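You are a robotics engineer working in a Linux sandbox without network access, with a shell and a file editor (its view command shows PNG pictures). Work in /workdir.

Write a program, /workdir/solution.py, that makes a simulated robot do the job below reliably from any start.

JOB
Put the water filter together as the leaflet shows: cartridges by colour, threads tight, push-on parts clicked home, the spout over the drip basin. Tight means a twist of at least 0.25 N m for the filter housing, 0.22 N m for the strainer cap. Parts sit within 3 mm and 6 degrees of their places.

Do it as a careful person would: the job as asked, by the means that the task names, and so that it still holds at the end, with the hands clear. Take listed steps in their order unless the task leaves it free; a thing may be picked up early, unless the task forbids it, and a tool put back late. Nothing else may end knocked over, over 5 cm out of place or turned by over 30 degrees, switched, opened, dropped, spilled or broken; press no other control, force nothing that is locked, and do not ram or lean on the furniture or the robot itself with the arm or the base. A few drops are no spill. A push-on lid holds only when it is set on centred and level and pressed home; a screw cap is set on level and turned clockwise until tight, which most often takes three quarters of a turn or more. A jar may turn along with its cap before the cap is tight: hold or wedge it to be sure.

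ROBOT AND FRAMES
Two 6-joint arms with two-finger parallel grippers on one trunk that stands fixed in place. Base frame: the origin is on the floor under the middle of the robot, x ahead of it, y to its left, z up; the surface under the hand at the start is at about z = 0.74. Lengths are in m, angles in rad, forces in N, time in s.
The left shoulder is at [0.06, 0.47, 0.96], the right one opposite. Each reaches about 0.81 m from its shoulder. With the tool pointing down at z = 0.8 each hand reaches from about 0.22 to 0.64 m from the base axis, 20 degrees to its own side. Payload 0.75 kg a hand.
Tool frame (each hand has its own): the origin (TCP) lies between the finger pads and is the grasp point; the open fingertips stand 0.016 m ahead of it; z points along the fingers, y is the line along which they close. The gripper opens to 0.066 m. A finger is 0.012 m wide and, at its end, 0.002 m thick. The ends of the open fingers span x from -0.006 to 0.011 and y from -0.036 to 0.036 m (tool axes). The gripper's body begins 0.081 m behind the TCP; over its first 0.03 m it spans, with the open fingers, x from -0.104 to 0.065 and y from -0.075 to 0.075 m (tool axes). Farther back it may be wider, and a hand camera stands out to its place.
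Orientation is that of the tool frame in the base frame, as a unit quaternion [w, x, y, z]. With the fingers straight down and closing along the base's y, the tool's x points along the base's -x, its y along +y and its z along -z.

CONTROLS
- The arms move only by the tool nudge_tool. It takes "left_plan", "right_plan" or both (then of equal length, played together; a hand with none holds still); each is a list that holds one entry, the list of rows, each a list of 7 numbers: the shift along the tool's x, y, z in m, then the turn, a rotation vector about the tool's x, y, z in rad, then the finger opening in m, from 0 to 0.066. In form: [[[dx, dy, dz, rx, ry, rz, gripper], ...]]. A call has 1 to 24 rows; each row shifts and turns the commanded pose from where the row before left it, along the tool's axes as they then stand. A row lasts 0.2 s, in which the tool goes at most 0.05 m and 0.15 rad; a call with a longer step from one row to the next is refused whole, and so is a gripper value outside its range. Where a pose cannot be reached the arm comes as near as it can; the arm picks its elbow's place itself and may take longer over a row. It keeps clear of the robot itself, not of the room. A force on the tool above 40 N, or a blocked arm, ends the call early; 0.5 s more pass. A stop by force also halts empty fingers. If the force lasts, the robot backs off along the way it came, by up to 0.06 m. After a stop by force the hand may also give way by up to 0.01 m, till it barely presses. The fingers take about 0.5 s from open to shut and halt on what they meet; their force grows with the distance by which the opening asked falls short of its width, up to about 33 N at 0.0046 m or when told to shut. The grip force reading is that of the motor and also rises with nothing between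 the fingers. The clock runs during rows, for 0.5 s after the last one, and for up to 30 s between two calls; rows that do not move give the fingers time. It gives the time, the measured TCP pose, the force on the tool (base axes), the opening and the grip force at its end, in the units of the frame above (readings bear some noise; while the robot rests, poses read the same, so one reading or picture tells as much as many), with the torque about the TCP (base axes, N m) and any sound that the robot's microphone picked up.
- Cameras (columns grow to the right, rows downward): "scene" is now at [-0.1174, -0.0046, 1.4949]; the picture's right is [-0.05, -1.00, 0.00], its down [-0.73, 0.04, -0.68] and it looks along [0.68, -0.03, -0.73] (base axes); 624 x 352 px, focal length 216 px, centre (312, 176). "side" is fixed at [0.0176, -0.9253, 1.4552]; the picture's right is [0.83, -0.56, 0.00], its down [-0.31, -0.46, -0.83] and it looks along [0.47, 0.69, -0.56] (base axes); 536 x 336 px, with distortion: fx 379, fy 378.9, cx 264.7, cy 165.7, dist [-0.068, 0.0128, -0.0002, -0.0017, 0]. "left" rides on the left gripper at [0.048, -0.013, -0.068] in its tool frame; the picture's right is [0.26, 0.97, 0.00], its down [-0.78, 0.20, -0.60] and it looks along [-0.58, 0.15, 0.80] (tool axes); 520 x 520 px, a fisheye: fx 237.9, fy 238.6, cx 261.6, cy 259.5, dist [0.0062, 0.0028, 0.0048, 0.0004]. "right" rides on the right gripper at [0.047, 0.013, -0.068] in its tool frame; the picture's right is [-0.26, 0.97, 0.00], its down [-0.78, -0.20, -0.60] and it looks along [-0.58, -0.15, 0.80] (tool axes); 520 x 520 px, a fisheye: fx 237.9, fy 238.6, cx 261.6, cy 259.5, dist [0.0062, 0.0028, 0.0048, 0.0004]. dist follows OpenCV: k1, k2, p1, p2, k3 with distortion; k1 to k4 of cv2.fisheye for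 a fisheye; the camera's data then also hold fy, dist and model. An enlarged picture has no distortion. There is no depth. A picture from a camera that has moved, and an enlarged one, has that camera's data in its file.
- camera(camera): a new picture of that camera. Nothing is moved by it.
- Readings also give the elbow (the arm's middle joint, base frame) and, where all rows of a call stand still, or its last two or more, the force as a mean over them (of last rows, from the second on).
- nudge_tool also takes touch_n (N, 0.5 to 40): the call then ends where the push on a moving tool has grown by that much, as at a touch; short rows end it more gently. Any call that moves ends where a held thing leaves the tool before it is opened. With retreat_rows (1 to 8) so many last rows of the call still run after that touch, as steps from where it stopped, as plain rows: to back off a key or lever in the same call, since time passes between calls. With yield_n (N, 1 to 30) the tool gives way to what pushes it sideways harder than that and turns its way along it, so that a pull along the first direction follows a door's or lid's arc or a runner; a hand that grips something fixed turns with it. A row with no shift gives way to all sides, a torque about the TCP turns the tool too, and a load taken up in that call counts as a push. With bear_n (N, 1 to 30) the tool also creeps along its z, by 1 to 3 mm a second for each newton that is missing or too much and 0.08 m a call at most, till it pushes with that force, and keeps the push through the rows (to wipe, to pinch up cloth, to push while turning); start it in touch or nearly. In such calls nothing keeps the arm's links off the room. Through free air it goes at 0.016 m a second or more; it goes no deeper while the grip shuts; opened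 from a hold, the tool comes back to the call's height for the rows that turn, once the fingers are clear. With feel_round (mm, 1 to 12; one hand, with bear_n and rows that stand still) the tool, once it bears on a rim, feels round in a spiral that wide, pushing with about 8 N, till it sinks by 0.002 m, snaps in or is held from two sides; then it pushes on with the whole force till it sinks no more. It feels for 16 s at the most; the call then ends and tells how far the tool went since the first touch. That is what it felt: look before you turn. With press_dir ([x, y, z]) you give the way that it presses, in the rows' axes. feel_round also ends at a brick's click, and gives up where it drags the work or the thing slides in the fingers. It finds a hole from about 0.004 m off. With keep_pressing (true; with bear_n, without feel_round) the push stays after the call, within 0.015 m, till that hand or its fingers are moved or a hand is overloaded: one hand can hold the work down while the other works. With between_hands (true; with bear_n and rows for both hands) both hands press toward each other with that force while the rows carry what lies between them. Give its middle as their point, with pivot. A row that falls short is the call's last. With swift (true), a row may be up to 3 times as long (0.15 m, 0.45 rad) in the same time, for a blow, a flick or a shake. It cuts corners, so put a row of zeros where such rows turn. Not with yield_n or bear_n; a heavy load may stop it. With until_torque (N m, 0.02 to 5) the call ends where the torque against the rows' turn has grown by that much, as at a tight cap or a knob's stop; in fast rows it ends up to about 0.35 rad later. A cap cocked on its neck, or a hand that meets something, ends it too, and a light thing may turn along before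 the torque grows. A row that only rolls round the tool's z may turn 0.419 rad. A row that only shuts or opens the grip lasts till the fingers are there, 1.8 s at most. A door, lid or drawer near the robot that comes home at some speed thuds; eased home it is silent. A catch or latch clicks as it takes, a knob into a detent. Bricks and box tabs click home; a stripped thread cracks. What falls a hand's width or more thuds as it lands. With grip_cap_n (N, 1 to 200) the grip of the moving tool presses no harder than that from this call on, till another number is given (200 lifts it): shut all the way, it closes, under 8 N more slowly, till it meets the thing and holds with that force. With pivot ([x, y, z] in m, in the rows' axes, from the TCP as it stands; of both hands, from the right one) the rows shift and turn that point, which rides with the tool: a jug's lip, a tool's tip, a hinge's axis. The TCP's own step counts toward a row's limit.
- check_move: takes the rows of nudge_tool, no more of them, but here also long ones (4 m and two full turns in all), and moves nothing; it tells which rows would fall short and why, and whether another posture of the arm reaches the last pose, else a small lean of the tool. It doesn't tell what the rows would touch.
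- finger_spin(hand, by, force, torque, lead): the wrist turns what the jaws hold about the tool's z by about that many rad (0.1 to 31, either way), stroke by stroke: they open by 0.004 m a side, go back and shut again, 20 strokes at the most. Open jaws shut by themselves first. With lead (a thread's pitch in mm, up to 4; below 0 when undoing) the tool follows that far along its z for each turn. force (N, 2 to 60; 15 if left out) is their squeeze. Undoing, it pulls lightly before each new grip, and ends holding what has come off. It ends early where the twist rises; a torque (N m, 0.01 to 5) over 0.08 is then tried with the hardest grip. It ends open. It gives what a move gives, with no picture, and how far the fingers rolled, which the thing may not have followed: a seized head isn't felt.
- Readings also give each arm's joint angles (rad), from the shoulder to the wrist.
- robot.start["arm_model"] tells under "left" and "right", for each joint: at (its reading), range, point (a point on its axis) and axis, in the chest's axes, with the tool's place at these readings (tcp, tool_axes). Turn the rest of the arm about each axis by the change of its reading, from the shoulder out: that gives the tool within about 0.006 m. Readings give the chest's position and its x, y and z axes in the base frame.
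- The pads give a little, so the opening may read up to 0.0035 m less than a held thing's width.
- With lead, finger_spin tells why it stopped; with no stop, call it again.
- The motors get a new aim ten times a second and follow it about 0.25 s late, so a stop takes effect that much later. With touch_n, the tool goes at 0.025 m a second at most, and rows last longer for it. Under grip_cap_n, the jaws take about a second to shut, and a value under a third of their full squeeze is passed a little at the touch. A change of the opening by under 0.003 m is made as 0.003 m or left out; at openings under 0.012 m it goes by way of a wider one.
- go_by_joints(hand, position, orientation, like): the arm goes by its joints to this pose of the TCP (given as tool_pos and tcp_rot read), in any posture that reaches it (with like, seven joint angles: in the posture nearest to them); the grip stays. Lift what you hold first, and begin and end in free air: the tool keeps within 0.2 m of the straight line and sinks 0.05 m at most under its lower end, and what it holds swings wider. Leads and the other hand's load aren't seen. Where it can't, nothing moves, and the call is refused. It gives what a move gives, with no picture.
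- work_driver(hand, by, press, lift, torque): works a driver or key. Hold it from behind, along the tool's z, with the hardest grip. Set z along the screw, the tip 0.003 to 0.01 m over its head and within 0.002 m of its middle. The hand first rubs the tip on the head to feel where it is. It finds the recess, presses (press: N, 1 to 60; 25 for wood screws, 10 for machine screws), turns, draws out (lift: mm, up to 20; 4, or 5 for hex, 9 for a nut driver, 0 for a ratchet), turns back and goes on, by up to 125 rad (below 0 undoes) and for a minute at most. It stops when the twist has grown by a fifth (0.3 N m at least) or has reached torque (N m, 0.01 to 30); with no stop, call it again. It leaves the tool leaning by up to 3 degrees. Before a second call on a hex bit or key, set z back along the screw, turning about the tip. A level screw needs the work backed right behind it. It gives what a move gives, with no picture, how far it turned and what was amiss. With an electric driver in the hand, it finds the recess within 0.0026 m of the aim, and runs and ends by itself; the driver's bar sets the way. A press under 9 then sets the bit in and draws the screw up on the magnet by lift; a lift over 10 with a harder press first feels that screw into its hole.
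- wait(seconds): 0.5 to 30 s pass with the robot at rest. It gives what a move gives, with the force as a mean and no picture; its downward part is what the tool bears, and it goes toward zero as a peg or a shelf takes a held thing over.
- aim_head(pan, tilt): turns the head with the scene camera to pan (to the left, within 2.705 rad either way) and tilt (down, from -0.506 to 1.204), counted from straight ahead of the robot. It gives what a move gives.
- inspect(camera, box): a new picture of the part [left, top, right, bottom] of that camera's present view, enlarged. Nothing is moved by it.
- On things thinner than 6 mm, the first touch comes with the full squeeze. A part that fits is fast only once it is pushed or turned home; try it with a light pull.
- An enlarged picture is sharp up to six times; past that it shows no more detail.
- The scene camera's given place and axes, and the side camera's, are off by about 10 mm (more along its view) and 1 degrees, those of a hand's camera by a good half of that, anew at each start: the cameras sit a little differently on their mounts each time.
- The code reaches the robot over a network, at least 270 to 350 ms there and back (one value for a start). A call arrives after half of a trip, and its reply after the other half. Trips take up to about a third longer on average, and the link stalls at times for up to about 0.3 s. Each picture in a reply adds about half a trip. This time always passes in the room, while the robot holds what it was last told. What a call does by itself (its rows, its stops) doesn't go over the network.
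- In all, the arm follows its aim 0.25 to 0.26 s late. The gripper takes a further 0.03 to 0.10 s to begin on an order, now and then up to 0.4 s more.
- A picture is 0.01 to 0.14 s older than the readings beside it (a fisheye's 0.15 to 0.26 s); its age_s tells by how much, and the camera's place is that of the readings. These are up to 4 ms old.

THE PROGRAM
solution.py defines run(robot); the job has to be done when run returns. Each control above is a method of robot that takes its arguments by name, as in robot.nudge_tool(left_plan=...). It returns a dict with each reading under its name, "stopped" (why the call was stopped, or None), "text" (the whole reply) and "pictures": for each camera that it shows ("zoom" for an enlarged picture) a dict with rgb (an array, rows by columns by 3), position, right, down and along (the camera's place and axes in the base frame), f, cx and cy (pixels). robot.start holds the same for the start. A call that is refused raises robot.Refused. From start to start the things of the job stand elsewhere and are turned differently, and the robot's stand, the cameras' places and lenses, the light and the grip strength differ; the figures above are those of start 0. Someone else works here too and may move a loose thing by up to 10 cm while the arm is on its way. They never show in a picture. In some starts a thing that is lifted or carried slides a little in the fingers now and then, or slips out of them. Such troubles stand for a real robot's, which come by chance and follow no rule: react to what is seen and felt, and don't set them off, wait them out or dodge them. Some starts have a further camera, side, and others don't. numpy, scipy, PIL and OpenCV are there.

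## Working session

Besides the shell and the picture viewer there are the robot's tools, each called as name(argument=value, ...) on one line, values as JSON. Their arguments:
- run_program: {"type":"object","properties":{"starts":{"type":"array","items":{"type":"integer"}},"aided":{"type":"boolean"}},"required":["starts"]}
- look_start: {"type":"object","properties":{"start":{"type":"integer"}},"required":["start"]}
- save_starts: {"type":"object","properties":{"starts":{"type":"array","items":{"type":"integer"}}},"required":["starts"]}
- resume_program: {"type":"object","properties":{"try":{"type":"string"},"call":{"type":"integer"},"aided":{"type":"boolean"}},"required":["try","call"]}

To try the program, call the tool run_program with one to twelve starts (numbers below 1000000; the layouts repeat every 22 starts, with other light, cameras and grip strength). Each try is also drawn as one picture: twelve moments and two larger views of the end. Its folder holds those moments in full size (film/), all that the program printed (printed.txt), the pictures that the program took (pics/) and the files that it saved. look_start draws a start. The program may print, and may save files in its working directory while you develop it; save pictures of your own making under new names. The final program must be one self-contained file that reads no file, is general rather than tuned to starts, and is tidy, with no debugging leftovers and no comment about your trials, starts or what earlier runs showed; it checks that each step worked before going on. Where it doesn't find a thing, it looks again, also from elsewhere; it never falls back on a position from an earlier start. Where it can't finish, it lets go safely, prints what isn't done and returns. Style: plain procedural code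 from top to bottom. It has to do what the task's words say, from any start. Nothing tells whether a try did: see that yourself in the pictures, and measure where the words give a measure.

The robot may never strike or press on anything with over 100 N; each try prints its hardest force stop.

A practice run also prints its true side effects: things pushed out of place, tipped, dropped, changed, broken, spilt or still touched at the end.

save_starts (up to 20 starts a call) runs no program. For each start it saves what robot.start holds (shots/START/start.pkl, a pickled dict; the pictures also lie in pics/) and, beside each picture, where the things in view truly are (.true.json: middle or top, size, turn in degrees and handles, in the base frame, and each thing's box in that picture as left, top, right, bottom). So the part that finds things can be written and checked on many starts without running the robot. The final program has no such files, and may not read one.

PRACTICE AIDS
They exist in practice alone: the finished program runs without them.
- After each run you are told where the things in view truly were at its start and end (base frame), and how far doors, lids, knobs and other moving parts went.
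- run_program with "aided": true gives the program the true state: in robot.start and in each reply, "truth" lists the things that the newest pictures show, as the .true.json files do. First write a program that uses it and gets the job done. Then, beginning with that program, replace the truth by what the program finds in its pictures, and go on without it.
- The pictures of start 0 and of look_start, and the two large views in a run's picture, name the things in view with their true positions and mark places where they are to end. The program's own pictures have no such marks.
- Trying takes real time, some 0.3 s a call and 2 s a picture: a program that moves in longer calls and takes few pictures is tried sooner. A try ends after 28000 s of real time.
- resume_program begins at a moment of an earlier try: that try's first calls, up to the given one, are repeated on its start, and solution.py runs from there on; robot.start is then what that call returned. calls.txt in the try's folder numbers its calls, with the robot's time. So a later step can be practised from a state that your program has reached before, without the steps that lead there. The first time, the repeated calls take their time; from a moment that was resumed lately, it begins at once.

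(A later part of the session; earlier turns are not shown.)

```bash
    The base is loose and gives way to every stroke, so each one also draws it a little back to where it first stood.
    """
    start = tool(hand)
    drift = np.clip(0.4 * (ROOM["home"] - ROOM["base"])[:3, 3], -0.003, 0.003)
    poses = np.array([shifted(turned_about(axis, rot_z(-k * STROKE_STEP)) @ start, drift * k / steps - 0.002 * UP) for k in range(1, steps + 1)])
    path = angles_for(hand, poses)
    reply = follow(robot, hand, path[np.cumprod(~np.isnan(path).any(1)) > 0], rest=0, free=False, until_torque=twist_wanted)
    return -difference(tool(hand), start)[5], "torque" in str(reply["stopped"])


def screw_tight(robot, part):
    """Turns a seated part clockwise, stroke by stroke, till it is right down and two strokes in a row end against the twist."""
    pitch, depth, twist_wanted = THREADS[part["kind"]]
    plan = widest_swing(part, -144 * DEG)
    if plan is None:
        return False
    hand, width, swing = plan
    turned = 0.0
    for _ in range(3):
        base, stops = reach_for(robot, hand, swing[0]), 0
        approach(robot, hand, shifted(base @ swing[0], -min(turned / (2 * np.pi) * pitch, depth) * UP), width)
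        for _ in range(int(1.5 * depth / pitch * 2 * np.pi / STROKE_STEP / (len(swing) - 1)) + 2):
            set_opening(robot, hand, 0, grip_cap_n=200)
            if ARMS[hand]["gap"] < width - 0.008:
                break
            angle, stopped = stroke(robot, hand, (base @ part["seat"])[:3, 3], len(swing) - 1, twist_wanted)
            turned, stops = turned + angle, stops + 1 if stopped else 0
            ARMS[hand]["opening"] = opening_for(width)
            ease(robot, hand)
            sunk = min(turned / (2 * np.pi) * pitch, depth)
            part["T"] = shifted(seat_of(part), -sunk * UP)
            if stops == 2:
                break
            base = base_from_here(robot, hand)
            reached = int(np.clip(angle / STROKE_STEP, 0, len(swing) - 1))
            path = angles_for(hand, shifted(base @ swing[reached::-1], -sunk * UP))
            follow(robot, hand, path[~np.isnan(path).any(1)])
        ARMS[hand]["opening"] = opening_for(width)
        back_off(robot, hand)
        if stops == 2 and screwed_down(robot, hand, part) > depth - 0.002:
            return True
    return False


def screwed_down(robot, hand, part):
    """How far a threaded part is seen to have sunk from where it was put on."""
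    views = [look(robot, hand), look_at(robot, hand, part["kind"], part["T"])]
    base = see_base(hand, views)
    views = views if base is None else as_if_exact(views, base)
    others, spread = hidden_by(hand, views[0], part), [0.0005, 0.0005, 0.002, 0.003, 0.003, 0.01]
    part["T"] = max([fit_part(views, part["kind"], shifted(seat_of(part), -share * THREADS[part["kind"]][1] * UP), others, spread, 16)
                     for share in (0, 0.5, 1)], key=lambda result: result[1])[0]
    return (seat_of(part) - part["T"])[2, 3]


def turn_left(part):
    """How far a seated part still has to turn about its axis."""
    return wrap(heading(seat_of(part)[:3, 0]) - heading(part["T"][:3, 0]))


def swivel(robot, part):
    """Turns a seated spout or elbow till it points the way that the leaflet shows."""
    for _ in range(6):
        plan = widest_swing(part, turn_left(part)) if abs(turn_left(part)) > 2.5 * DEG else None
        if plan is None:
            break
        hand, width, swing = plan
        grip = inv(ROOM["base"] @ swing[0]) @ levelled(part["T"])
        swing = reach_for(robot, hand, swing[0]) @ swing
        approach(robot, hand, swing[0], width)
        set_opening(robot, hand, 0, grip_cap_n=200)
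        ARMS[hand].update(holds=part, grip=grip, width=width)
        path = angles_for(hand, swing[1:])
        follow(robot, hand, path[~np.isnan(path).any(1)], rest=2, free=False)
        let_go(robot, hand)
        if not seated(robot, hand, part):
            return False
    return abs(turn_left(part)) < 5 * DEG


def pressing_pose(part):
    """The hand, the tool's pose in the base's frame and its point with which a part is best pressed: on its top or the spout's collar."""
    top = 0.032 if part["kind"] == "spout" else surface_points(part["kind"])[:, 2].max()
    azimuth, lean = np.reshape(np.meshgrid(np.arange(-90, 91, 7.5) * DEG, np.arange(0, 61, 7.5) * DEG), (2, -1))
    points = np.array([FINGER_X, 0, FINGER_END]) + np.minimum(lean / (12 * DEG), 1)[:, None] * [0.0055, 0, 0]
    tools = pose(apply(part["T"], top * UP), leaning(azimuth, lean)) @ pose(-points)
    width = 0.01 if part["kind"] == "spout" else -0.012
    solids = surroundings(part) + shape_of(part)[3:] * (part["kind"] == "spout")
    cost = np.array([tool_costs(hand, tools, width, solids, 0.01) + 4 * angles_for(hand, tools)[:, 3] ** 2 for hand in SIDE])
    side, k = np.unravel_index(np.nanargmin(cost), cost.shape)
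    return (list(SIDE)[side], inv(ROOM["base"]) @ tools[k], points[k]) if np.isfinite(cost[side, k]) else None


def press_home(robot, part, clicks):
    """Presses a seated part, harder each time, till more than this many clicks have been heard."""
    plan = pressing_pose(part)
    if plan is None or HEARD["clicks"] > clicks:
        return HEARD["clicks"] > clicks
    hand, at, point = plan
    at = reach_for(robot, hand, at) @ at
    if part["kind"] == "spout":
        approach(robot, hand, shifted(at, 0.003 * UP), 0.01)
        set_opening(robot, hand, 0, grip_cap_n=200)
    else:
        ARMS[hand]["opening"] = 0
        slide(robot, hand, shifted(at, 0.012 * UP))
        trim(robot, hand, shifted(at, 0.005 * UP), point, (0.0015, 0.002, 3 * DEG))
        glide(robot, hand, (at - tool(hand))[2, 3] * UP - 0.003 * UP)
    for force in PRESS_FORCES:
        push(robot, hand, point, force)
        if HEARD["clicks"] > clicks:
            break
    if part["kind"] == "spout":
        set_opening(robot, hand, opening_for(0.01))
    else:
        slide(robot, hand, shifted(tool(hand), 0.012 * UP), stride=0.006)
    back_off(robot, hand)
    return HEARD["clicks"] > clicks


# ---------------------------------------------------------------- one part, from the table to its place


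def bring(robot, part):
    """Takes a part, regrips it on the table where that is needed, and puts it on its seat. Returns the hand that did."""
    for _ in range(12):
        if part["T"] is None and not find_again(robot, part):
            return None
        plan = plan_grip(part)
        if plan is None:
            return None
        hand, at, width, place, _ = plan
        if not take(robot, hand, part, at, width):
            continue
        if place is None:
            seat = carry(robot, hand, seatings(part), headroom(part))
            if seat is not None and put_on(robot, hand, seat):
                return hand
            if seat is not None and still_held(hand):
                slide(robot, hand, shifted(tool(hand), max(headroom(part) - height_over(hand, seat), 0) * UP), stride=0.008)
        if still_held(hand):
            put_down(robot, hand, place)
    return None


def mount_part(robot, part):
    """Does one step of the leaflet and checks it, beginning again while the part is loose and not on its seat."""
    kind, clicks = part["kind"], HEARD["clicks"]
    for _ in range(6):
        hand = bring(robot, part)
        if hand is None:
            return False
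        if seated(robot, hand, part) and (len(spins(kind)) > 1 or swivel(robot, part)):
            if kind in THREADS:
                return screw_tight(robot, part)
            return kind not in CLICKED or press_home(robot, part, clicks) or press_home(robot, part, clicks)
        if part["on"] or HEARD["clicks"] > clicks:
            return False
    return False
E
python3 - <<'E'
p='/workdir/src/f_find.py'; s=open(p).read()
s=s.replace('def verify(view, solids, T, others):','def verify(view, solids, T, others, tilt=0.01):').replace('''(0.03, 0.55) if solids[0]["colour"] == "chrome" else (0.01, 0.75)''','''(max(tilt, 0.03), 0.55) if solids[0]["colour"] == "chrome" else (tilt, 0.75)''')
open(p,'w').write(s)
p='/workdir/src/h_survey.py'; s=open(p).read()
s=s.replace('''    solids, taken = SHAPES[kind], np.array([other["T"][:3, 3] for other in ROOM["parts"] if other["kind"] == kind and other["T"] is not None])
''','''    solids = SHAPES[kind]
    taken = [other["T"][:3, 3] for other in ROOM["parts"] if other["kind"] == kind and other["T"] is not None and other is not part]
''')
open(p,'w').write(s)
p='/workdir/src/i_handling.py'; s=open(p).read()
s=s.replace('''        score, T = find_part(view, dict(stand, last=stand["T"], kind=stand["kind"]), hidden_by(hand, view, stand, *load), 0.13, stand)''','''        stand["last"] = stand["T"]
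        score, T = find_part(view, stand, hidden_by(hand, view, stand, *load), 0.13)''').replace('others, 0.13, part)','others, 0.13)')
open(p,'w').write(s)
p='/workdir/src/g_plan.py'; s=open(p).read()
a=s.index('def resting_places'); b=s.index('    places = []\n    for R, count')
s=s[:a]+'''def resting_places(kind, lying, solids):
    """Free places where a part can be set down between two grips, standing or lying."""
    ways = [T[:3, :3] for T in ways_to_rest(kind, lying)[::(6 if kind == "spout" else 3) if lying else 2]]
    count = 1 if lying else 8 if len(ways) == 1 else 3
'''+s[b:].replace('    for R, count in zip(ways, wanted):','    for R in ways:',1)
s=s.replace('''        places = resting_places(part, solids)
''','''        places = resting_places(kind, False, solids) + ([] if upright(part["T"]) else resting_places(kind, True, solids))
''')
s=s.replace('''    return HEADROOM.get(part["kind"], part["sink"] + 0.012)''','''    return HEADROOM.get(part["kind"], part["sink"] + 0.03)''')
open(p,'w').write(s)
E
cat > src/k_run.py <<'E'
# ---------------------------------------------------------------- the job


def set_task(part, step):
    _, place, height, yaw, sink = step
    part.update(seat=pose([*place, height], rot_z(yaw * DEG)), sink=sink)
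    return part


def loose_parts(kind):
    return [part for part in ROOM["parts"] if part["kind"] == kind and not part["on"]]


def easiest_part(robot, step):
    """Of the loose parts that will do for a step, the one that is the easiest to bring."""
    parts = [set_task(part, step) for part in loose_parts(step[0])]
    seen = [part for part in parts if part["T"] is not None]
    if len(seen) < 2:
        return (seen + parts)[0]
    plans = [plan_grip(part) for part in seen]
    return seen[np.argmin([np.inf if plan is None else plan[4] for plan in plans])]


def clear_the_way(robot, steps):
    """Moves parts to the front of the table that the cartridges and housings, once they are on, would bar the way to."""
    if any(part["T"] is None and part["kind"] not in FIXTURES for part in ROOM["parts"]):
        survey(robot)
    tall = [(kind, solid) for kind, place, height, _, _ in steps if height > 0.05
            for solid in moved(ROOM["base"] @ pose([*place, height]), SHAPES[kind])]
    for part in ROOM["parts"]:
        kind = part["kind"]
        if part["T"] is None or part["on"] or kind in (*FIXTURES, "spout") or np.linalg.norm((part["T"] - ROOM["base"])[:2, 3]) > 0.3:
            continue
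        earlier = [solid for other, solid in tall if other != "housing" or SEARCH_ORDER.index(kind) > SEARCH_ORDER.index("carbon") or kind == "housing"]
        for _ in range(3):
            plan = plan_rescue(part, earlier) if part["T"] is not None or find_again(robot, part) else None
            if plan is None:
                break
            if take(robot, *plan[:1], part, *plan[1:3]):
                put_down(robot, plan[0], plan[3])


def get_ready(robot):
    """Parks the arms, finds the base and the parts, and learns how the arms really stand."""
    meet_arms(robot)
    for hand, arm in ARMS.items():
        follow(robot, hand, joint_line(hand, arm["angles"], rest_angles(hand)), rest=0)
        settle_aim(robot, hand, rest_angles(hand))
    if not (find_base(robot) or find_base(robot)):
        return False
    ROOM["parts"] = [dict(kind=kind, T=None, last=pose([0.5, 0, 0]), on=False, level=True, missed=[])
                     for kind in (*FIXTURES, *[step[0] for step in ORDER])]
    survey(robot)
    for hand in ARMS:
        learnt = learn_arm(robot, hand) or learn_arm(robot, hand)
        park(robot, hand)
        if not learnt:
            return False
    return True


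def finish_up(robot):
    """Sets down what a hand still holds and takes both hands clear."""
    for hand, arm in ARMS.items():
        if arm["holds"] is not None:
            put_down(robot, hand)
        park(robot, hand)


def run(robot):
    steps = list(ORDER)
    if get_ready(robot):
        while steps:
            if steps[0] in (ORDER[3], ORDER[6]):
                clear_the_way(robot, steps)
            if not mount_part(robot, easiest_part(robot, steps[0])):
                break
            steps.pop(0)
        finish_up(robot)
    if steps:
        print("Not done:", ", ".join(step[0] for step in steps))
E
python3 - <<'E'
p='/workdir/src/g_plan.py'; s=open(p).read()
s=s.replace('''def way_clearance''','''def plan_rescue(part, coming):
    """If solids that are still to come would make a part hard to take: the hand, the tool's pose, the width and a better place."""
    kind, solids = part["kind"], surroundings(part)
    widths = grips(kind)[1]
    later = min(grip_costs(hand, kind, part["T"], solids + coming, widths > 0)[0].min() for hand in SIDE)
    if later < 10:
        return None
    here, tools = [np.array(column) for column in zip(*[grip_costs(hand, kind, part["T"], solids, widths > 0) for hand in SIDE])]
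    places = resting_places(kind, False, solids + coming) + ([] if upright(part["T"]) else resting_places(kind, True, solids + coming))
    if not places or here.min() > later - 3:
        return None
    cost = here + np.array([[grip_costs(hand, kind, T, solids + coming, np.isfinite(here).any(0))[0] for hand in SIDE] for T in places])
    place, side, grip = np.unravel_index(cost.argmin(), cost.shape)
    return (list(SIDE)[side], tools[side, grip], widths[grip], places[place]) if np.isfinite(cost.min()) else None


def way_clearance''')
open(p,'w').write(s)
E
python3 tools/build.py; cat tools/truthparts.py | head -5
```

```text
2054 lines
NAMES={'seal ring':'ring','sediment cartridge':'sediment','carbon cartridge':'carbon','membrane cartridge':'membrane','gauze strainer':'gauze','drip basin':'basin','drip grid':'grid','filter housing':'housing','strainer cap':'cap','inlet elbow':'elbow','tap knob':'knob','swan-neck spout':'spout'}
def truth_parts(things,shift=np.zeros(3)):
    out=[]
    for t in things:
        if t['name'] not in NAMES: continue
```

```bash
cd /workdir; ls; wc -l src/*.py exp/*.py tools/*.py
```

```text
exp
pics
runs
shots
solution.py
src
start0
tools
view
   104 src/a_geometry.py
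   109 src/b_solids.py
   154 src/c_things.py
   141 src/d_pictures.py
   319 src/e_arm.py
   143 src/f_find.py
   238 src/g_plan.py
   221 src/h_survey.py
   201 src/i_handling.py
   331 src/j_mounting.py
    81 src/k_run.py
    92 exp/devlog.py
    29 exp/e1.py
    19 exp/e2.py
    64 exp/e3.py
    89 exp/e4.py
    11 exp/e5.py
    23 exp/e6.py
    21 exp/e7.py
    63 exp/lib0.py
    32 exp/survey.py
    65 exp/trace.py
    14 tools/armerr.py
    35 tools/armfit.py
    30 tools/basefit.py
    26 tools/basefit2.py
     7 tools/bases.py
     3 tools/build.py
    27 tools/bundle.py
    13 tools/calls.py
    11 tools/cam.py
    16 tools/colours.py
    23 tools/creepfit.py
    26 tools/dev.py
     1 tools/fake.py
    37 tools/findtest.py
    35 tools/fingerfit.py
    17 tools/fr.py
    15 tools/handgrid.py
    14 tools/mont.py
    38 tools/partfit.py
    32 tools/plantest.py
     8 tools/plot.py
    29 tools/quant.py
    19 tools/refine.py
    15 tools/refine1.py
     7 tools/refine2.py
    20 tools/refine3.py
    30 tools/seatcheck.py
    14 tools/showfit.py
    50 tools/spoutfit.py
    38 tools/spoutfit2.py
    19 tools/stiff.py
    24 tools/stubfit.py
    21 tools/truthparts.py
    14 tools/truthtab.py
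  3278 total
```

```bash
cd /workdir; cat src/a_*.py src/b_*.py src/c_*.py
```

```text
import functools
import itertools

import cv2
import numpy as np
from scipy.ndimage import distance_transform_edt
from scipy.optimize import least_squares
from scipy.spatial.transform import Rotation

# ---------------------------------------------------------------- poses

DEG = np.pi / 180
UP = np.array([0.0, 0.0, 1.0])


def turn(vector):
    return cv2.Rodrigues(np.asarray(vector, float))[0]


def turn_vector(R):
    return Rotation.from_matrix(R).as_rotvec()


def rot(axis, angle):
    R = np.zeros(np.shape(angle) + (3, 3))
    i, j = (axis + 1) % 3, (axis + 2) % 3
    R[..., axis, axis] = 1
    R[..., i, i] = R[..., j, j] = np.cos(angle)
    R[..., j, i], R[..., i, j] = np.sin(angle), -np.sin(angle)
    return R


def rot_x(angle):
    return rot(0, angle)


def rot_y(angle):
    return rot(1, angle)


def rot_z(angle):
    return rot(2, angle)


def pose(p=(0, 0, 0), R=np.eye(3)):
    T = np.zeros(np.broadcast_shapes(np.shape(p)[:-1], R.shape[:-2]) + (4, 4))
    T[..., :3, :3], T[..., :3, 3], T[..., 3, 3] = R, p, 1
    return T


def inv(T):
    return np.linalg.inv(T)


def apply(T, points):
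    """Points carried by a pose, or by each of a stack of poses."""
    return np.asarray(points, float) @ np.swapaxes(T[..., :3, :3], -1, -2) + (T[:3, 3] if T.ndim == 2 else T[:, None, :3, 3])


def shifted(T, by):
    return pose(by) @ T


def turned_about(centre, R):
    """The motion that turns the room by R about a point."""
    return pose(centre - R @ centre, R)


def unit(v):
    return v / np.maximum(np.linalg.norm(v, axis=-1, keepdims=True), 1e-12)


def wrap(angle, period=2 * np.pi):
    return (angle + period / 2) % period - period / 2


def heading(v):
    return np.arctan2(v[..., 1], v[..., 0])


def angle_between(a, b):
    return np.arccos(np.clip(unit(a) @ unit(b), -1, 1))


def turn_onto(a, b):
    """The shortest turn that takes direction a to direction b."""
    return turn(unit(np.cross(a, b)) * angle_between(a, b))


def twist(u, centre):
    """The motion that shifts by u[:3] and turns by the rotation vector u[3:] about centre."""
    return shifted(turned_about(centre, turn(u[3:])), u[:3])


def difference(goal, T):
    """The shift and the turn that take pose T to the goal."""
    return np.append(goal[:3, 3] - T[:3, 3], turn_vector(goal[:3, :3] @ T[:3, :3].T))


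def levelled(T):
    """The pose with its z axis set straight up."""
    return pose(T[:3, 3], turn_onto(T[:3, 2], UP) @ T[:3, :3])


# ---------------------------------------------------------------- solids


def cyl(radius, z0, z1, colour, at=(0, 0), hole=0.0, frame=None, top=None):
    """A cylinder or, with another radius at its top, a cone."""
    T, top = pose([at[0], at[1], (z0 + z1) / 2]), radius if top is None else top
    return dict(round=True, T=T if frame is None else frame @ T, hole=hole, colour=colour, shaded=False,
                flare=np.full(2, (top - radius) / (z1 - z0)), half=np.array([radius + top, radius + top, z1 - z0]) / 2)


def capped(radius, z0, z1, bevel, colour, at=(0, 0), hole=0.0, frame=None):
    """A cylinder with a bevel round its top."""
    return [cyl(radius, z0, z1 - bevel, colour, at, hole, frame), cyl(radius, z1 - bevel, z1, colour, at, 0, frame, radius - bevel)]


def box(hx, hy, z0, z1, colour, at=(0, 0), hole=0.0, frame=None, flare=(0, 0)):
    """A box whose half widths, hx and hy at mid height, grow by flare for each metre along z."""
    return dict(cyl(hx, z0, z1, colour, at, hole, frame), round=False, flare=np.array(flare, float), shaded=not any(flare),
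                half=np.array([hx, hy, (z1 - z0) / 2]))


def bulk(solid):
    """The radius of a ball that holds a solid."""
    return np.linalg.norm(solid["half"]) * (1 + abs(solid["flare"]).sum() * (not solid["round"]))


def moved(T, solids):
    return [dict(s, T=T @ s["T"]) for s in solids]


def span(o, d, half, solid):
    """Where rays enter and leave an endless round or square bar along z, which may taper."""
    if solid["round"]:
        radius, growth = half[0] + solid["flare"][0] * o[2], solid["flare"][0] * d[:, 2]
        a = d[:, 0] ** 2 + d[:, 1] ** 2 - growth ** 2 + 1e-12
        b = (d[:, :2] @ o[:2] - radius * growth) / a
        disc = b * b - (o[:2] @ o[:2] - radius ** 2) / a
        root = np.sign(a) * np.sqrt(np.maximum(disc, 0))
        enter, leave = np.where((a < 0) & (growth < 0), -np.inf, -b - root), np.where((a < 0) & (growth > 0), np.inf, -b + root)
        return np.where(disc > 0, enter, np.inf), np.where(disc > 0, leave, -np.inf)
    normals = np.column_stack([[1, -1, 0, 0], [0, 0, 1, -1], -np.repeat(solid["flare"], 2)])
    outward = normals @ d.T
    t = (np.repeat(half[:2], 2) - normals @ o)[:, None] / outward
    return np.where(outward < 0, t, -np.inf).max(0), np.where(outward > 0, t, np.inf).min(0)


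def cast(solids, eye, rays):
    """For each ray the distance to the first solid, its index (-1 for none) and how level its face lies."""
    depth, index, level = np.full(len(rays), np.inf), np.full(len(rays), -1), np.ones(len(rays))
    for i, s in enumerate(solids):
        R, towards = s["T"][:3, :3], s["T"][:3, 3] - eye
        near = np.flatnonzero((rays @ towards) ** 2 >= towards @ towards - bulk(s) ** 2)
        if not len(near):
            continue
        o, d = -towards @ R, rays[near] @ R + 1e-12
        za, zb = (-s["half"][2] - o[2]) / d[:, 2], (s["half"][2] - o[2]) / d[:, 2]
        cap = np.minimum(za, zb)
        enter, leave = span(o, d, s["half"], s)
        enter, leave = np.maximum(enter, cap), np.minimum(leave, np.maximum(za, zb))
        if s["hole"]:
            h0, h1 = span(o, d, np.full(2, s["hole"]), s)
            enter = np.where((h0 < enter) & (enter < h1), h1, enter)
        hit = (enter < leave) & (enter > 0) & (enter < depth[near])
        depth[near[hit]], index[near[hit]] = enter[hit], i
        level[near[hit]] = np.where(enter[hit] == cap[hit], abs(R[2, 2]), 0.6 * np.hypot(R[2, 0], R[2, 1])) if s["shaded"] else 1
    return depth, index, level


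def outline(solids, eye):
    """Points along the edges and the silhouettes of solids: place, tangent, length stood for and owner."""
    ring = (np.arange(48) + 0.5) * 2 * np.pi / 48
    radial = np.stack([np.cos(ring), np.sin(ring), 0 * ring], 1)
    along = (np.arange(14)[:, None] + 0.5) / 7 - 1
    out = []
    for i, s in enumerate(solids):
        half, pieces = s["half"], []
        sizes = [half] + ([np.array([s["hole"], s["hole"], half[2]])] if s["hole"] else [])
        if s["round"]:
            for size in sizes:
                for z in (-half[2], half[2]):
                    pieces.append((radial * (size[0] + s["flare"][0] * z) + UP * z, np.cross(UP, radial), size[0] * 2 * np.pi / 48))
            o = apply(inv(s["T"]), eye)
            for side in () if s["flare"].any() else (-1, 1):
                a = heading(o) + side * np.arccos(min(1, half[0] / max(np.hypot(o[0], o[1]), 1e-9)))
                pieces.append((half[0] * rot_z(a)[:, 0] + along * half[2] * UP, UP, half[2] / 7))
        else:
            for size in sizes:
                for k, axis in enumerate(np.eye(3)):
                    for a, b in ((1, 1), (1, -1), (-1, 1), (-1, -1)):
                        line = np.roll([0, a, b], k) + along * axis
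                        line = line * (size + line[:, 2:] * size[2] * np.append(s["flare"], 0))
                        pieces.append((line, unit(line[1] - line[0]), size[k] / 7))
        for points, tangent, length in pieces:
            n = len(points)
            out.append((apply(s["T"], points), np.broadcast_to(tangent, (n, 3)) @ s["T"][:3, :3].T,
                        np.full(n, length), np.full(n, i)))
    return [np.concatenate(column) for column in zip(*out)]


def distance_to(solids, points):
    """How far points lie outside the nearest of the solids, whose holes count as filled."""
    nearest = np.full(points.shape[:-1], np.inf)
    for s in solids:
        p = abs((points - s["T"][:3, 3]) @ s["T"][:3, :3])
        over = np.stack([np.hypot(p[..., 0], p[..., 1]), p[..., 2]], -1) - s["half"][1:] if s["round"] else p - s["half"]
        nearest = np.minimum(nearest, np.linalg.norm(np.maximum(over, 0), axis=-1) + np.minimum(over.max(-1), 0))
    return nearest


# ---------------------------------------------------------------- the things of the job

COLOURS = dict(unknown=(np.nan,) * 3, chrome=(np.nan,) * 3, table=(76, 52, 34), wood=(128, 92, 50), white=(168, 164, 159),
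               grey=(74, 74, 76), black=(27, 26, 24), orange=(162, 78, 23), blue=(31, 67, 127), red=(125, 27, 22),
               gauze=(45, 32, 24), clear=(76, 86, 90), carbon=(39, 38, 38), slotted=(82, 82, 84), finger=(26, 25, 25),
               steel=(112, 112, 116))

TABLE_TOP = 0.74
PLATE_TOP = 0.774
TABLE = [box(0.4, 0.85, 0.70, TABLE_TOP - 0.002, "table", (0.6, 0))]
TRUNK = [box(0.1, 0.7, 0.5, 0.89, "unknown", (0.08, 0))]

# The base's own frame lies on its plate under the middle neck, x away from the robot and y to the left.
NECKS = [(0, 0.0855), (0, 0), (0, -0.0855)]
INLET, WELL, STEM, OUTLET, FRAME = (-0.0866, 0.1055), (-0.0866, 0.0252), (-0.0867, -0.0855), (0.0179, -0.181), (-0.0698, -0.1812)
BASE = [box(0.0786, 0.1777, TABLE_TOP - PLATE_TOP, 0, "white", (-0.0355, -0.0466)),
        cyl(0.0046, 0, 0.0157, "grey", INLET), cyl(0.0125, 0, 0.0217, "grey", WELL, 0.0088),
        cyl(0.004, 0, 0.013, "chrome", STEM), cyl(0.004, 0.013, 0.014, "steel", STEM, top=0.003),
        cyl(0.0068, 0, 0.0188, "chrome", OUTLET), cyl(0.0068, 0.0188, 0.02, "steel", OUTLET, top=0.0056),
        box(0.0333, 0.0333, 0, 0.004, "grey", FRAME, 0.03)]
for neck, colour in zip(NECKS, ("orange", "black", "blue")):
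    BASE += [cyl(0.036, 0, 0.0002, colour, neck, 0.0307), cyl(0.0233, 0, 0.0141, "grey", neck),
             cyl(0.0059, 0.0141, 0.034, colour, neck)]
BASE = [dict(solid, shaded=True) for solid in BASE]

PORT = pose([0, 0, 0.009], rot_y(np.pi / 2))
SHAPES = dict(
    ring=[cyl(0.029, -0.002, 0.002, "black", hole=0.0243)],
    housing=[cyl(0.029, -0.065, -0.051, "white", hole=0.0241), cyl(0.0278, -0.051, 0.04, "clear", hole=0.0241),
             *capped(0.0285, 0.04, 0.045, 0.002, "white"), *capped(0.0188, 0.045, 0.065, 0.0013, "white")],
    gauze=[*capped(0.008, 0.006, 0.0165, 0.0008, "red"), cyl(0.0079, -0.0165, 0.006, "gauze")],
    cap=capped(0.0176, -0.0142, 0.0142, 0.0018, "grey"),
    knob=capped(0.0161, -0.0112, 0.0114, 0.003, "blue"),
    elbow=[cyl(0.011, -0.018, 0, "white", hole=0.005), *capped(0.0095, 0, 0.018, 0.002, "white"),
           cyl(0.008, 0, 0.0176, "white", frame=PORT), cyl(0.0064, 0.0176, 0.0206, "blue", frame=PORT)],
    basin=[box(0.029, 0.029, -0.01, 0.01, "grey", hole=0.0261), box(0.028, 0.028, -0.01, 0.001, "grey", hole=0.022),
           box(0.028, 0.028, -0.01, -0.007, "grey")],
    grid=[box(0.025, 0.025, -0.0105, -0.0075, "slotted"), *capped(0.006, -0.0075, 0.0105, 0.0015, "chrome")]
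    + [box(0.001, 0.009, -0.0075, -0.0074, "black", (x, 0), frame=pose(R=rot_z(k * np.pi / 2))) for k in range(4) for x in (0.012, 0.017, 0.022)])
NECK_LINE = np.array([(0, 0, 0.0316), (0, 0, 0.1267), (0.0042, 0, 0.1422), (0.0155, 0, 0.1535), (0.031, 0, 0.1577), (0.0663, 0, 0.1577),
                      (0.0756, 0, 0.1552), (0.0823, 0, 0.1484), (0.0848, 0, 0.1392), (0.0848, 0, 0.1137)])
SHAPES["spout"] = [cyl(0.0125, 0, 0.0291, "chrome", hole=0.006), cyl(0.0125, 0.0291, 0.0316, "steel", top=0.01)] + [
    cyl(0.0053, 0, np.linalg.norm(b - a), "chrome", frame=pose(a, rot_y(heading((b - a)[[2, 0]])))) for a, b in zip(NECK_LINE, NECK_LINE[1:])]
for name, ends, middle in (("sediment", "orange", "white"), ("carbon", "black", "carbon"), ("membrane", "blue", "white")):
    SHAPES[name] = [cyl(0.018, -0.044, -0.022, ends), cyl(0.0176, -0.022, 0.0286, middle), *capped(0.018, 0.0286, 0.044, 0.0018, ends)]

# The leaflet, the stands that the rings and the spout come on, and where those parts rest on their stands.
FIXTURES = ("leaflet", "board", "block")
SHAPES["leaflet"] = [box(0.003, 0.213, 0, 0.305, "white", frame=pose(R=rot_y(0.55)))]
SHAPES["board"] = [box(0.0416, 0.117, 0, 0.005, "wood")] + [box(0.036, 0.006, 0.005, 0.017, "wood", (0, y)) for y in (-0.078, 0, 0.078)]
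SHAPES["block"] = [box(0.069, 0.036, 0, 0.0146, "wood")]
STAND = dict(ring="board", spout="block")
ON_STAND = dict(ring=[pose([0, y, 0.019]) for y in (0.078, 0, -0.078)],
                spout=[pose(R=rot_z(yaw)) @ pose([-0.0333, 0, 0.0152], rot_y(0.046)) for yaw in (0, np.pi)])

# The leaflet's order: each part with its place on the base, the height and the turn with which it comes to rest there,
# and how far it sinks from where it first meets its seat.
ORDER = ([("ring", neck, 0.002, 0, 0.015) for neck in NECKS]
         + [(kind, neck, 0.059, 0, 0.0195) for kind, neck in zip(("sediment", "carbon", "membrane"), NECKS)]
         + [("housing", NECKS[k], 0.078, 0, 0.002) for k in (1, 0, 2)]
         + [("gauze", WELL, 0.0165, 0, 0.0217), ("cap", WELL, 0.029, 0, 0.007), ("knob", STEM, 0.012, 0, 0.013),
            ("elbow", INLET, 0.019, 90, 0.015), ("basin", FRAME, 0.01, 0, 0.004), ("grid", FRAME, 0.0215, 0, 0.009),
            ("spout", OUTLET, 0.001, 180, 0.019)])
CLICKED = ("knob", "elbow", "spout")

# The threads: their pitch, how far the part sinks till it is tight, and the twist to turn it to, well over the least that counts.
THREADS = dict(housing=(0.0033, 0.009, 0.36), cap=(0.002, 0.006, 0.32))

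# Rings and housings pass over a peg or a cartridge on their way down, so they are brought in higher than the rest.
HEADROOM = dict(ring=0.045, housing=0.102)

# ---------------------------------------------------------------- the hand

FINGER_X, FINGER_END, WIDE_OPEN = 0.0033, 0.016, 0.066
DOWNWARD = np.diag([-1.0, 1.0, -1.0])


def fingertips(gap):
    return [box(0.0096, 0.0002, 0, 0.028, "finger", flare=(0.318, 0),
                frame=pose([FINGER_X, side * gap / 2, FINGER_END], rot_x(np.pi + side * 0.08))) for side in (1, -1)]


def fingers(gap):
    """What the fingers hide from the hand's camera."""
    return fingertips(gap) + [box(0.022, 0.0105, 0.018, 0.09, "unknown", flare=(0.32, 0.24),
                                  frame=pose([FINGER_X, side * gap / 2, FINGER_END], rot_x(np.pi + side * 0.27)))
                              for side in (1, -1)]


def hand_balls(gap):
    """Balls (x, y, z, radius) that stand for the hand in the tool's frame: the fingers first, then the rest."""
    finger = [(0.0145, 0.004, 0.0015), (0.009, 0.005, 0.0025), (0.002, 0.006, 0.0037), (-0.007, 0.007, 0.0052),
              (-0.018, 0.009, 0.007), (-0.031, 0.011, 0.01), (-0.046, 0.012, 0.014), (-0.064, 0.012, 0.015)]
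    balls = [(FINGER_X + a * x, b * (gap / 2 + r), z, r) for z, x, r in finger for a in (-1, 1) for b in (-1, 1)]
    balls += [(x, y, -0.09, 0.016) for x in (-0.01, 0.01) for y in (-0.062, -0.03, 0, 0.03, 0.062)]
    balls += [(0.053, y, -0.081, 0.013) for y in (-0.013, 0.013)] + [(-0.08, y, -0.117, 0.026) for y in (-0.01, 0.01)]
    balls += [(-0.045, 0, -0.11, 0.025), (0, 0, -0.125, 0.04), (0, 0, -0.165, 0.036), (0, 0, -0.2, 0.04)]
    return np.array(balls)


def grip_lines(kind):
    """Where a part can be gripped: middle, closing direction, width, how far along the fingers, and if fit for mounting."""
    x, y, z = np.eye(3)
    if kind == "ring":
        return [(0 * z, y, 0.058, 0.0135, True)]
    if kind == "housing":
        return [(0.0565 * z, y, 0.038, 0.008, True), (0.022 * z, y, 0.055, 0.003, False), (0 * z, y, 0.055, 0.003, False)]
    if kind == "gauze":
        return [(0.011 * z, y, 0.016, 0.0115, True)]
    if kind == "cap":
        return [(0.004 * z, y, 0.035, 0.007, True)]
    if kind == "knob":
        return [(0.003 * z, y, 0.032, 0.009, True)]
    if kind == "basin":
        return [(0.003 * z, y, 0.058, 0.011, True)]
    if kind == "grid":
        return [(0.004 * z, rot_z(a * DEG) @ y, 0.012, 0.011, True) for a in range(0, 90, 15)]
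    if kind == "elbow":
        return [(0.009 * z + 0.0055 * x, x, 0.030, 0.011, True), (0 * z, z, 0.035, 0.011, False), (0.008 * z, y, 0.019, 0.011, True)]
    if kind == "spout":
        return [(h * z, rot_z(a * DEG) @ y, w, 0.005, True) for h, w in ((0.019, 0.025), (0.042, 0.0106)) for a in range(0, 180, 10)]
    return [(0.031 * z, y, 0.036, 0.003, True), (0.01 * z, y, 0.035, 0.003, True)]


def spins(kind):
    """The turns about its own axis that leave a part looking the same."""
    return np.arange(0, 360, dict(basin=90, grid=90, elbow=360, spout=360, board=180, block=180).get(kind, 10)) * DEG


@functools.cache
def surface_points(kind):
    """Points spread over a part's surface."""
    points = outline(SHAPES[kind], np.array([1.0, 0.3, 0.2]))[0]
    return points[np.unique(np.rint(points / 0.011), axis=0, return_index=True)[1]]


def on_table(kind, R):
    """The pose of a part that rests on the table, turned by R, over the origin."""
    return pose((TABLE_TOP - apply(pose(R=R), outline(SHAPES[kind], UP)[0])[:, 2].min()) * UP, R)


@functools.cache
def ways_to_rest(kind, lying):
    """The poses in which a thing can stand or lie on the table."""
    if kind == "leaflet":
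        return [on_table(kind, rot_z(yaw * DEG)) for yaw in range(-30, 31, 5) if not lying]
    if not lying:
        tilts = [] if kind == "spout" else [np.eye(3)]
    elif kind in ("elbow", "spout"):
        tilts = [rot_x(side * (96 if kind == "elbow" else 93) * DEG) for side in (1, -1)]
    else:
        tilts = [] if kind in ("ring", "basin", "grid", *FIXTURES) else [rot_y(90 * DEG)]
    yaws = np.arange(0, 360 if lying else 360 // len(spins(kind)), dict(spout=7.5, board=6, block=10).get(kind, 15)) * DEG
    return [on_table(kind, rot_z(yaw) @ R) for R in tilts for yaw in yaws]
```

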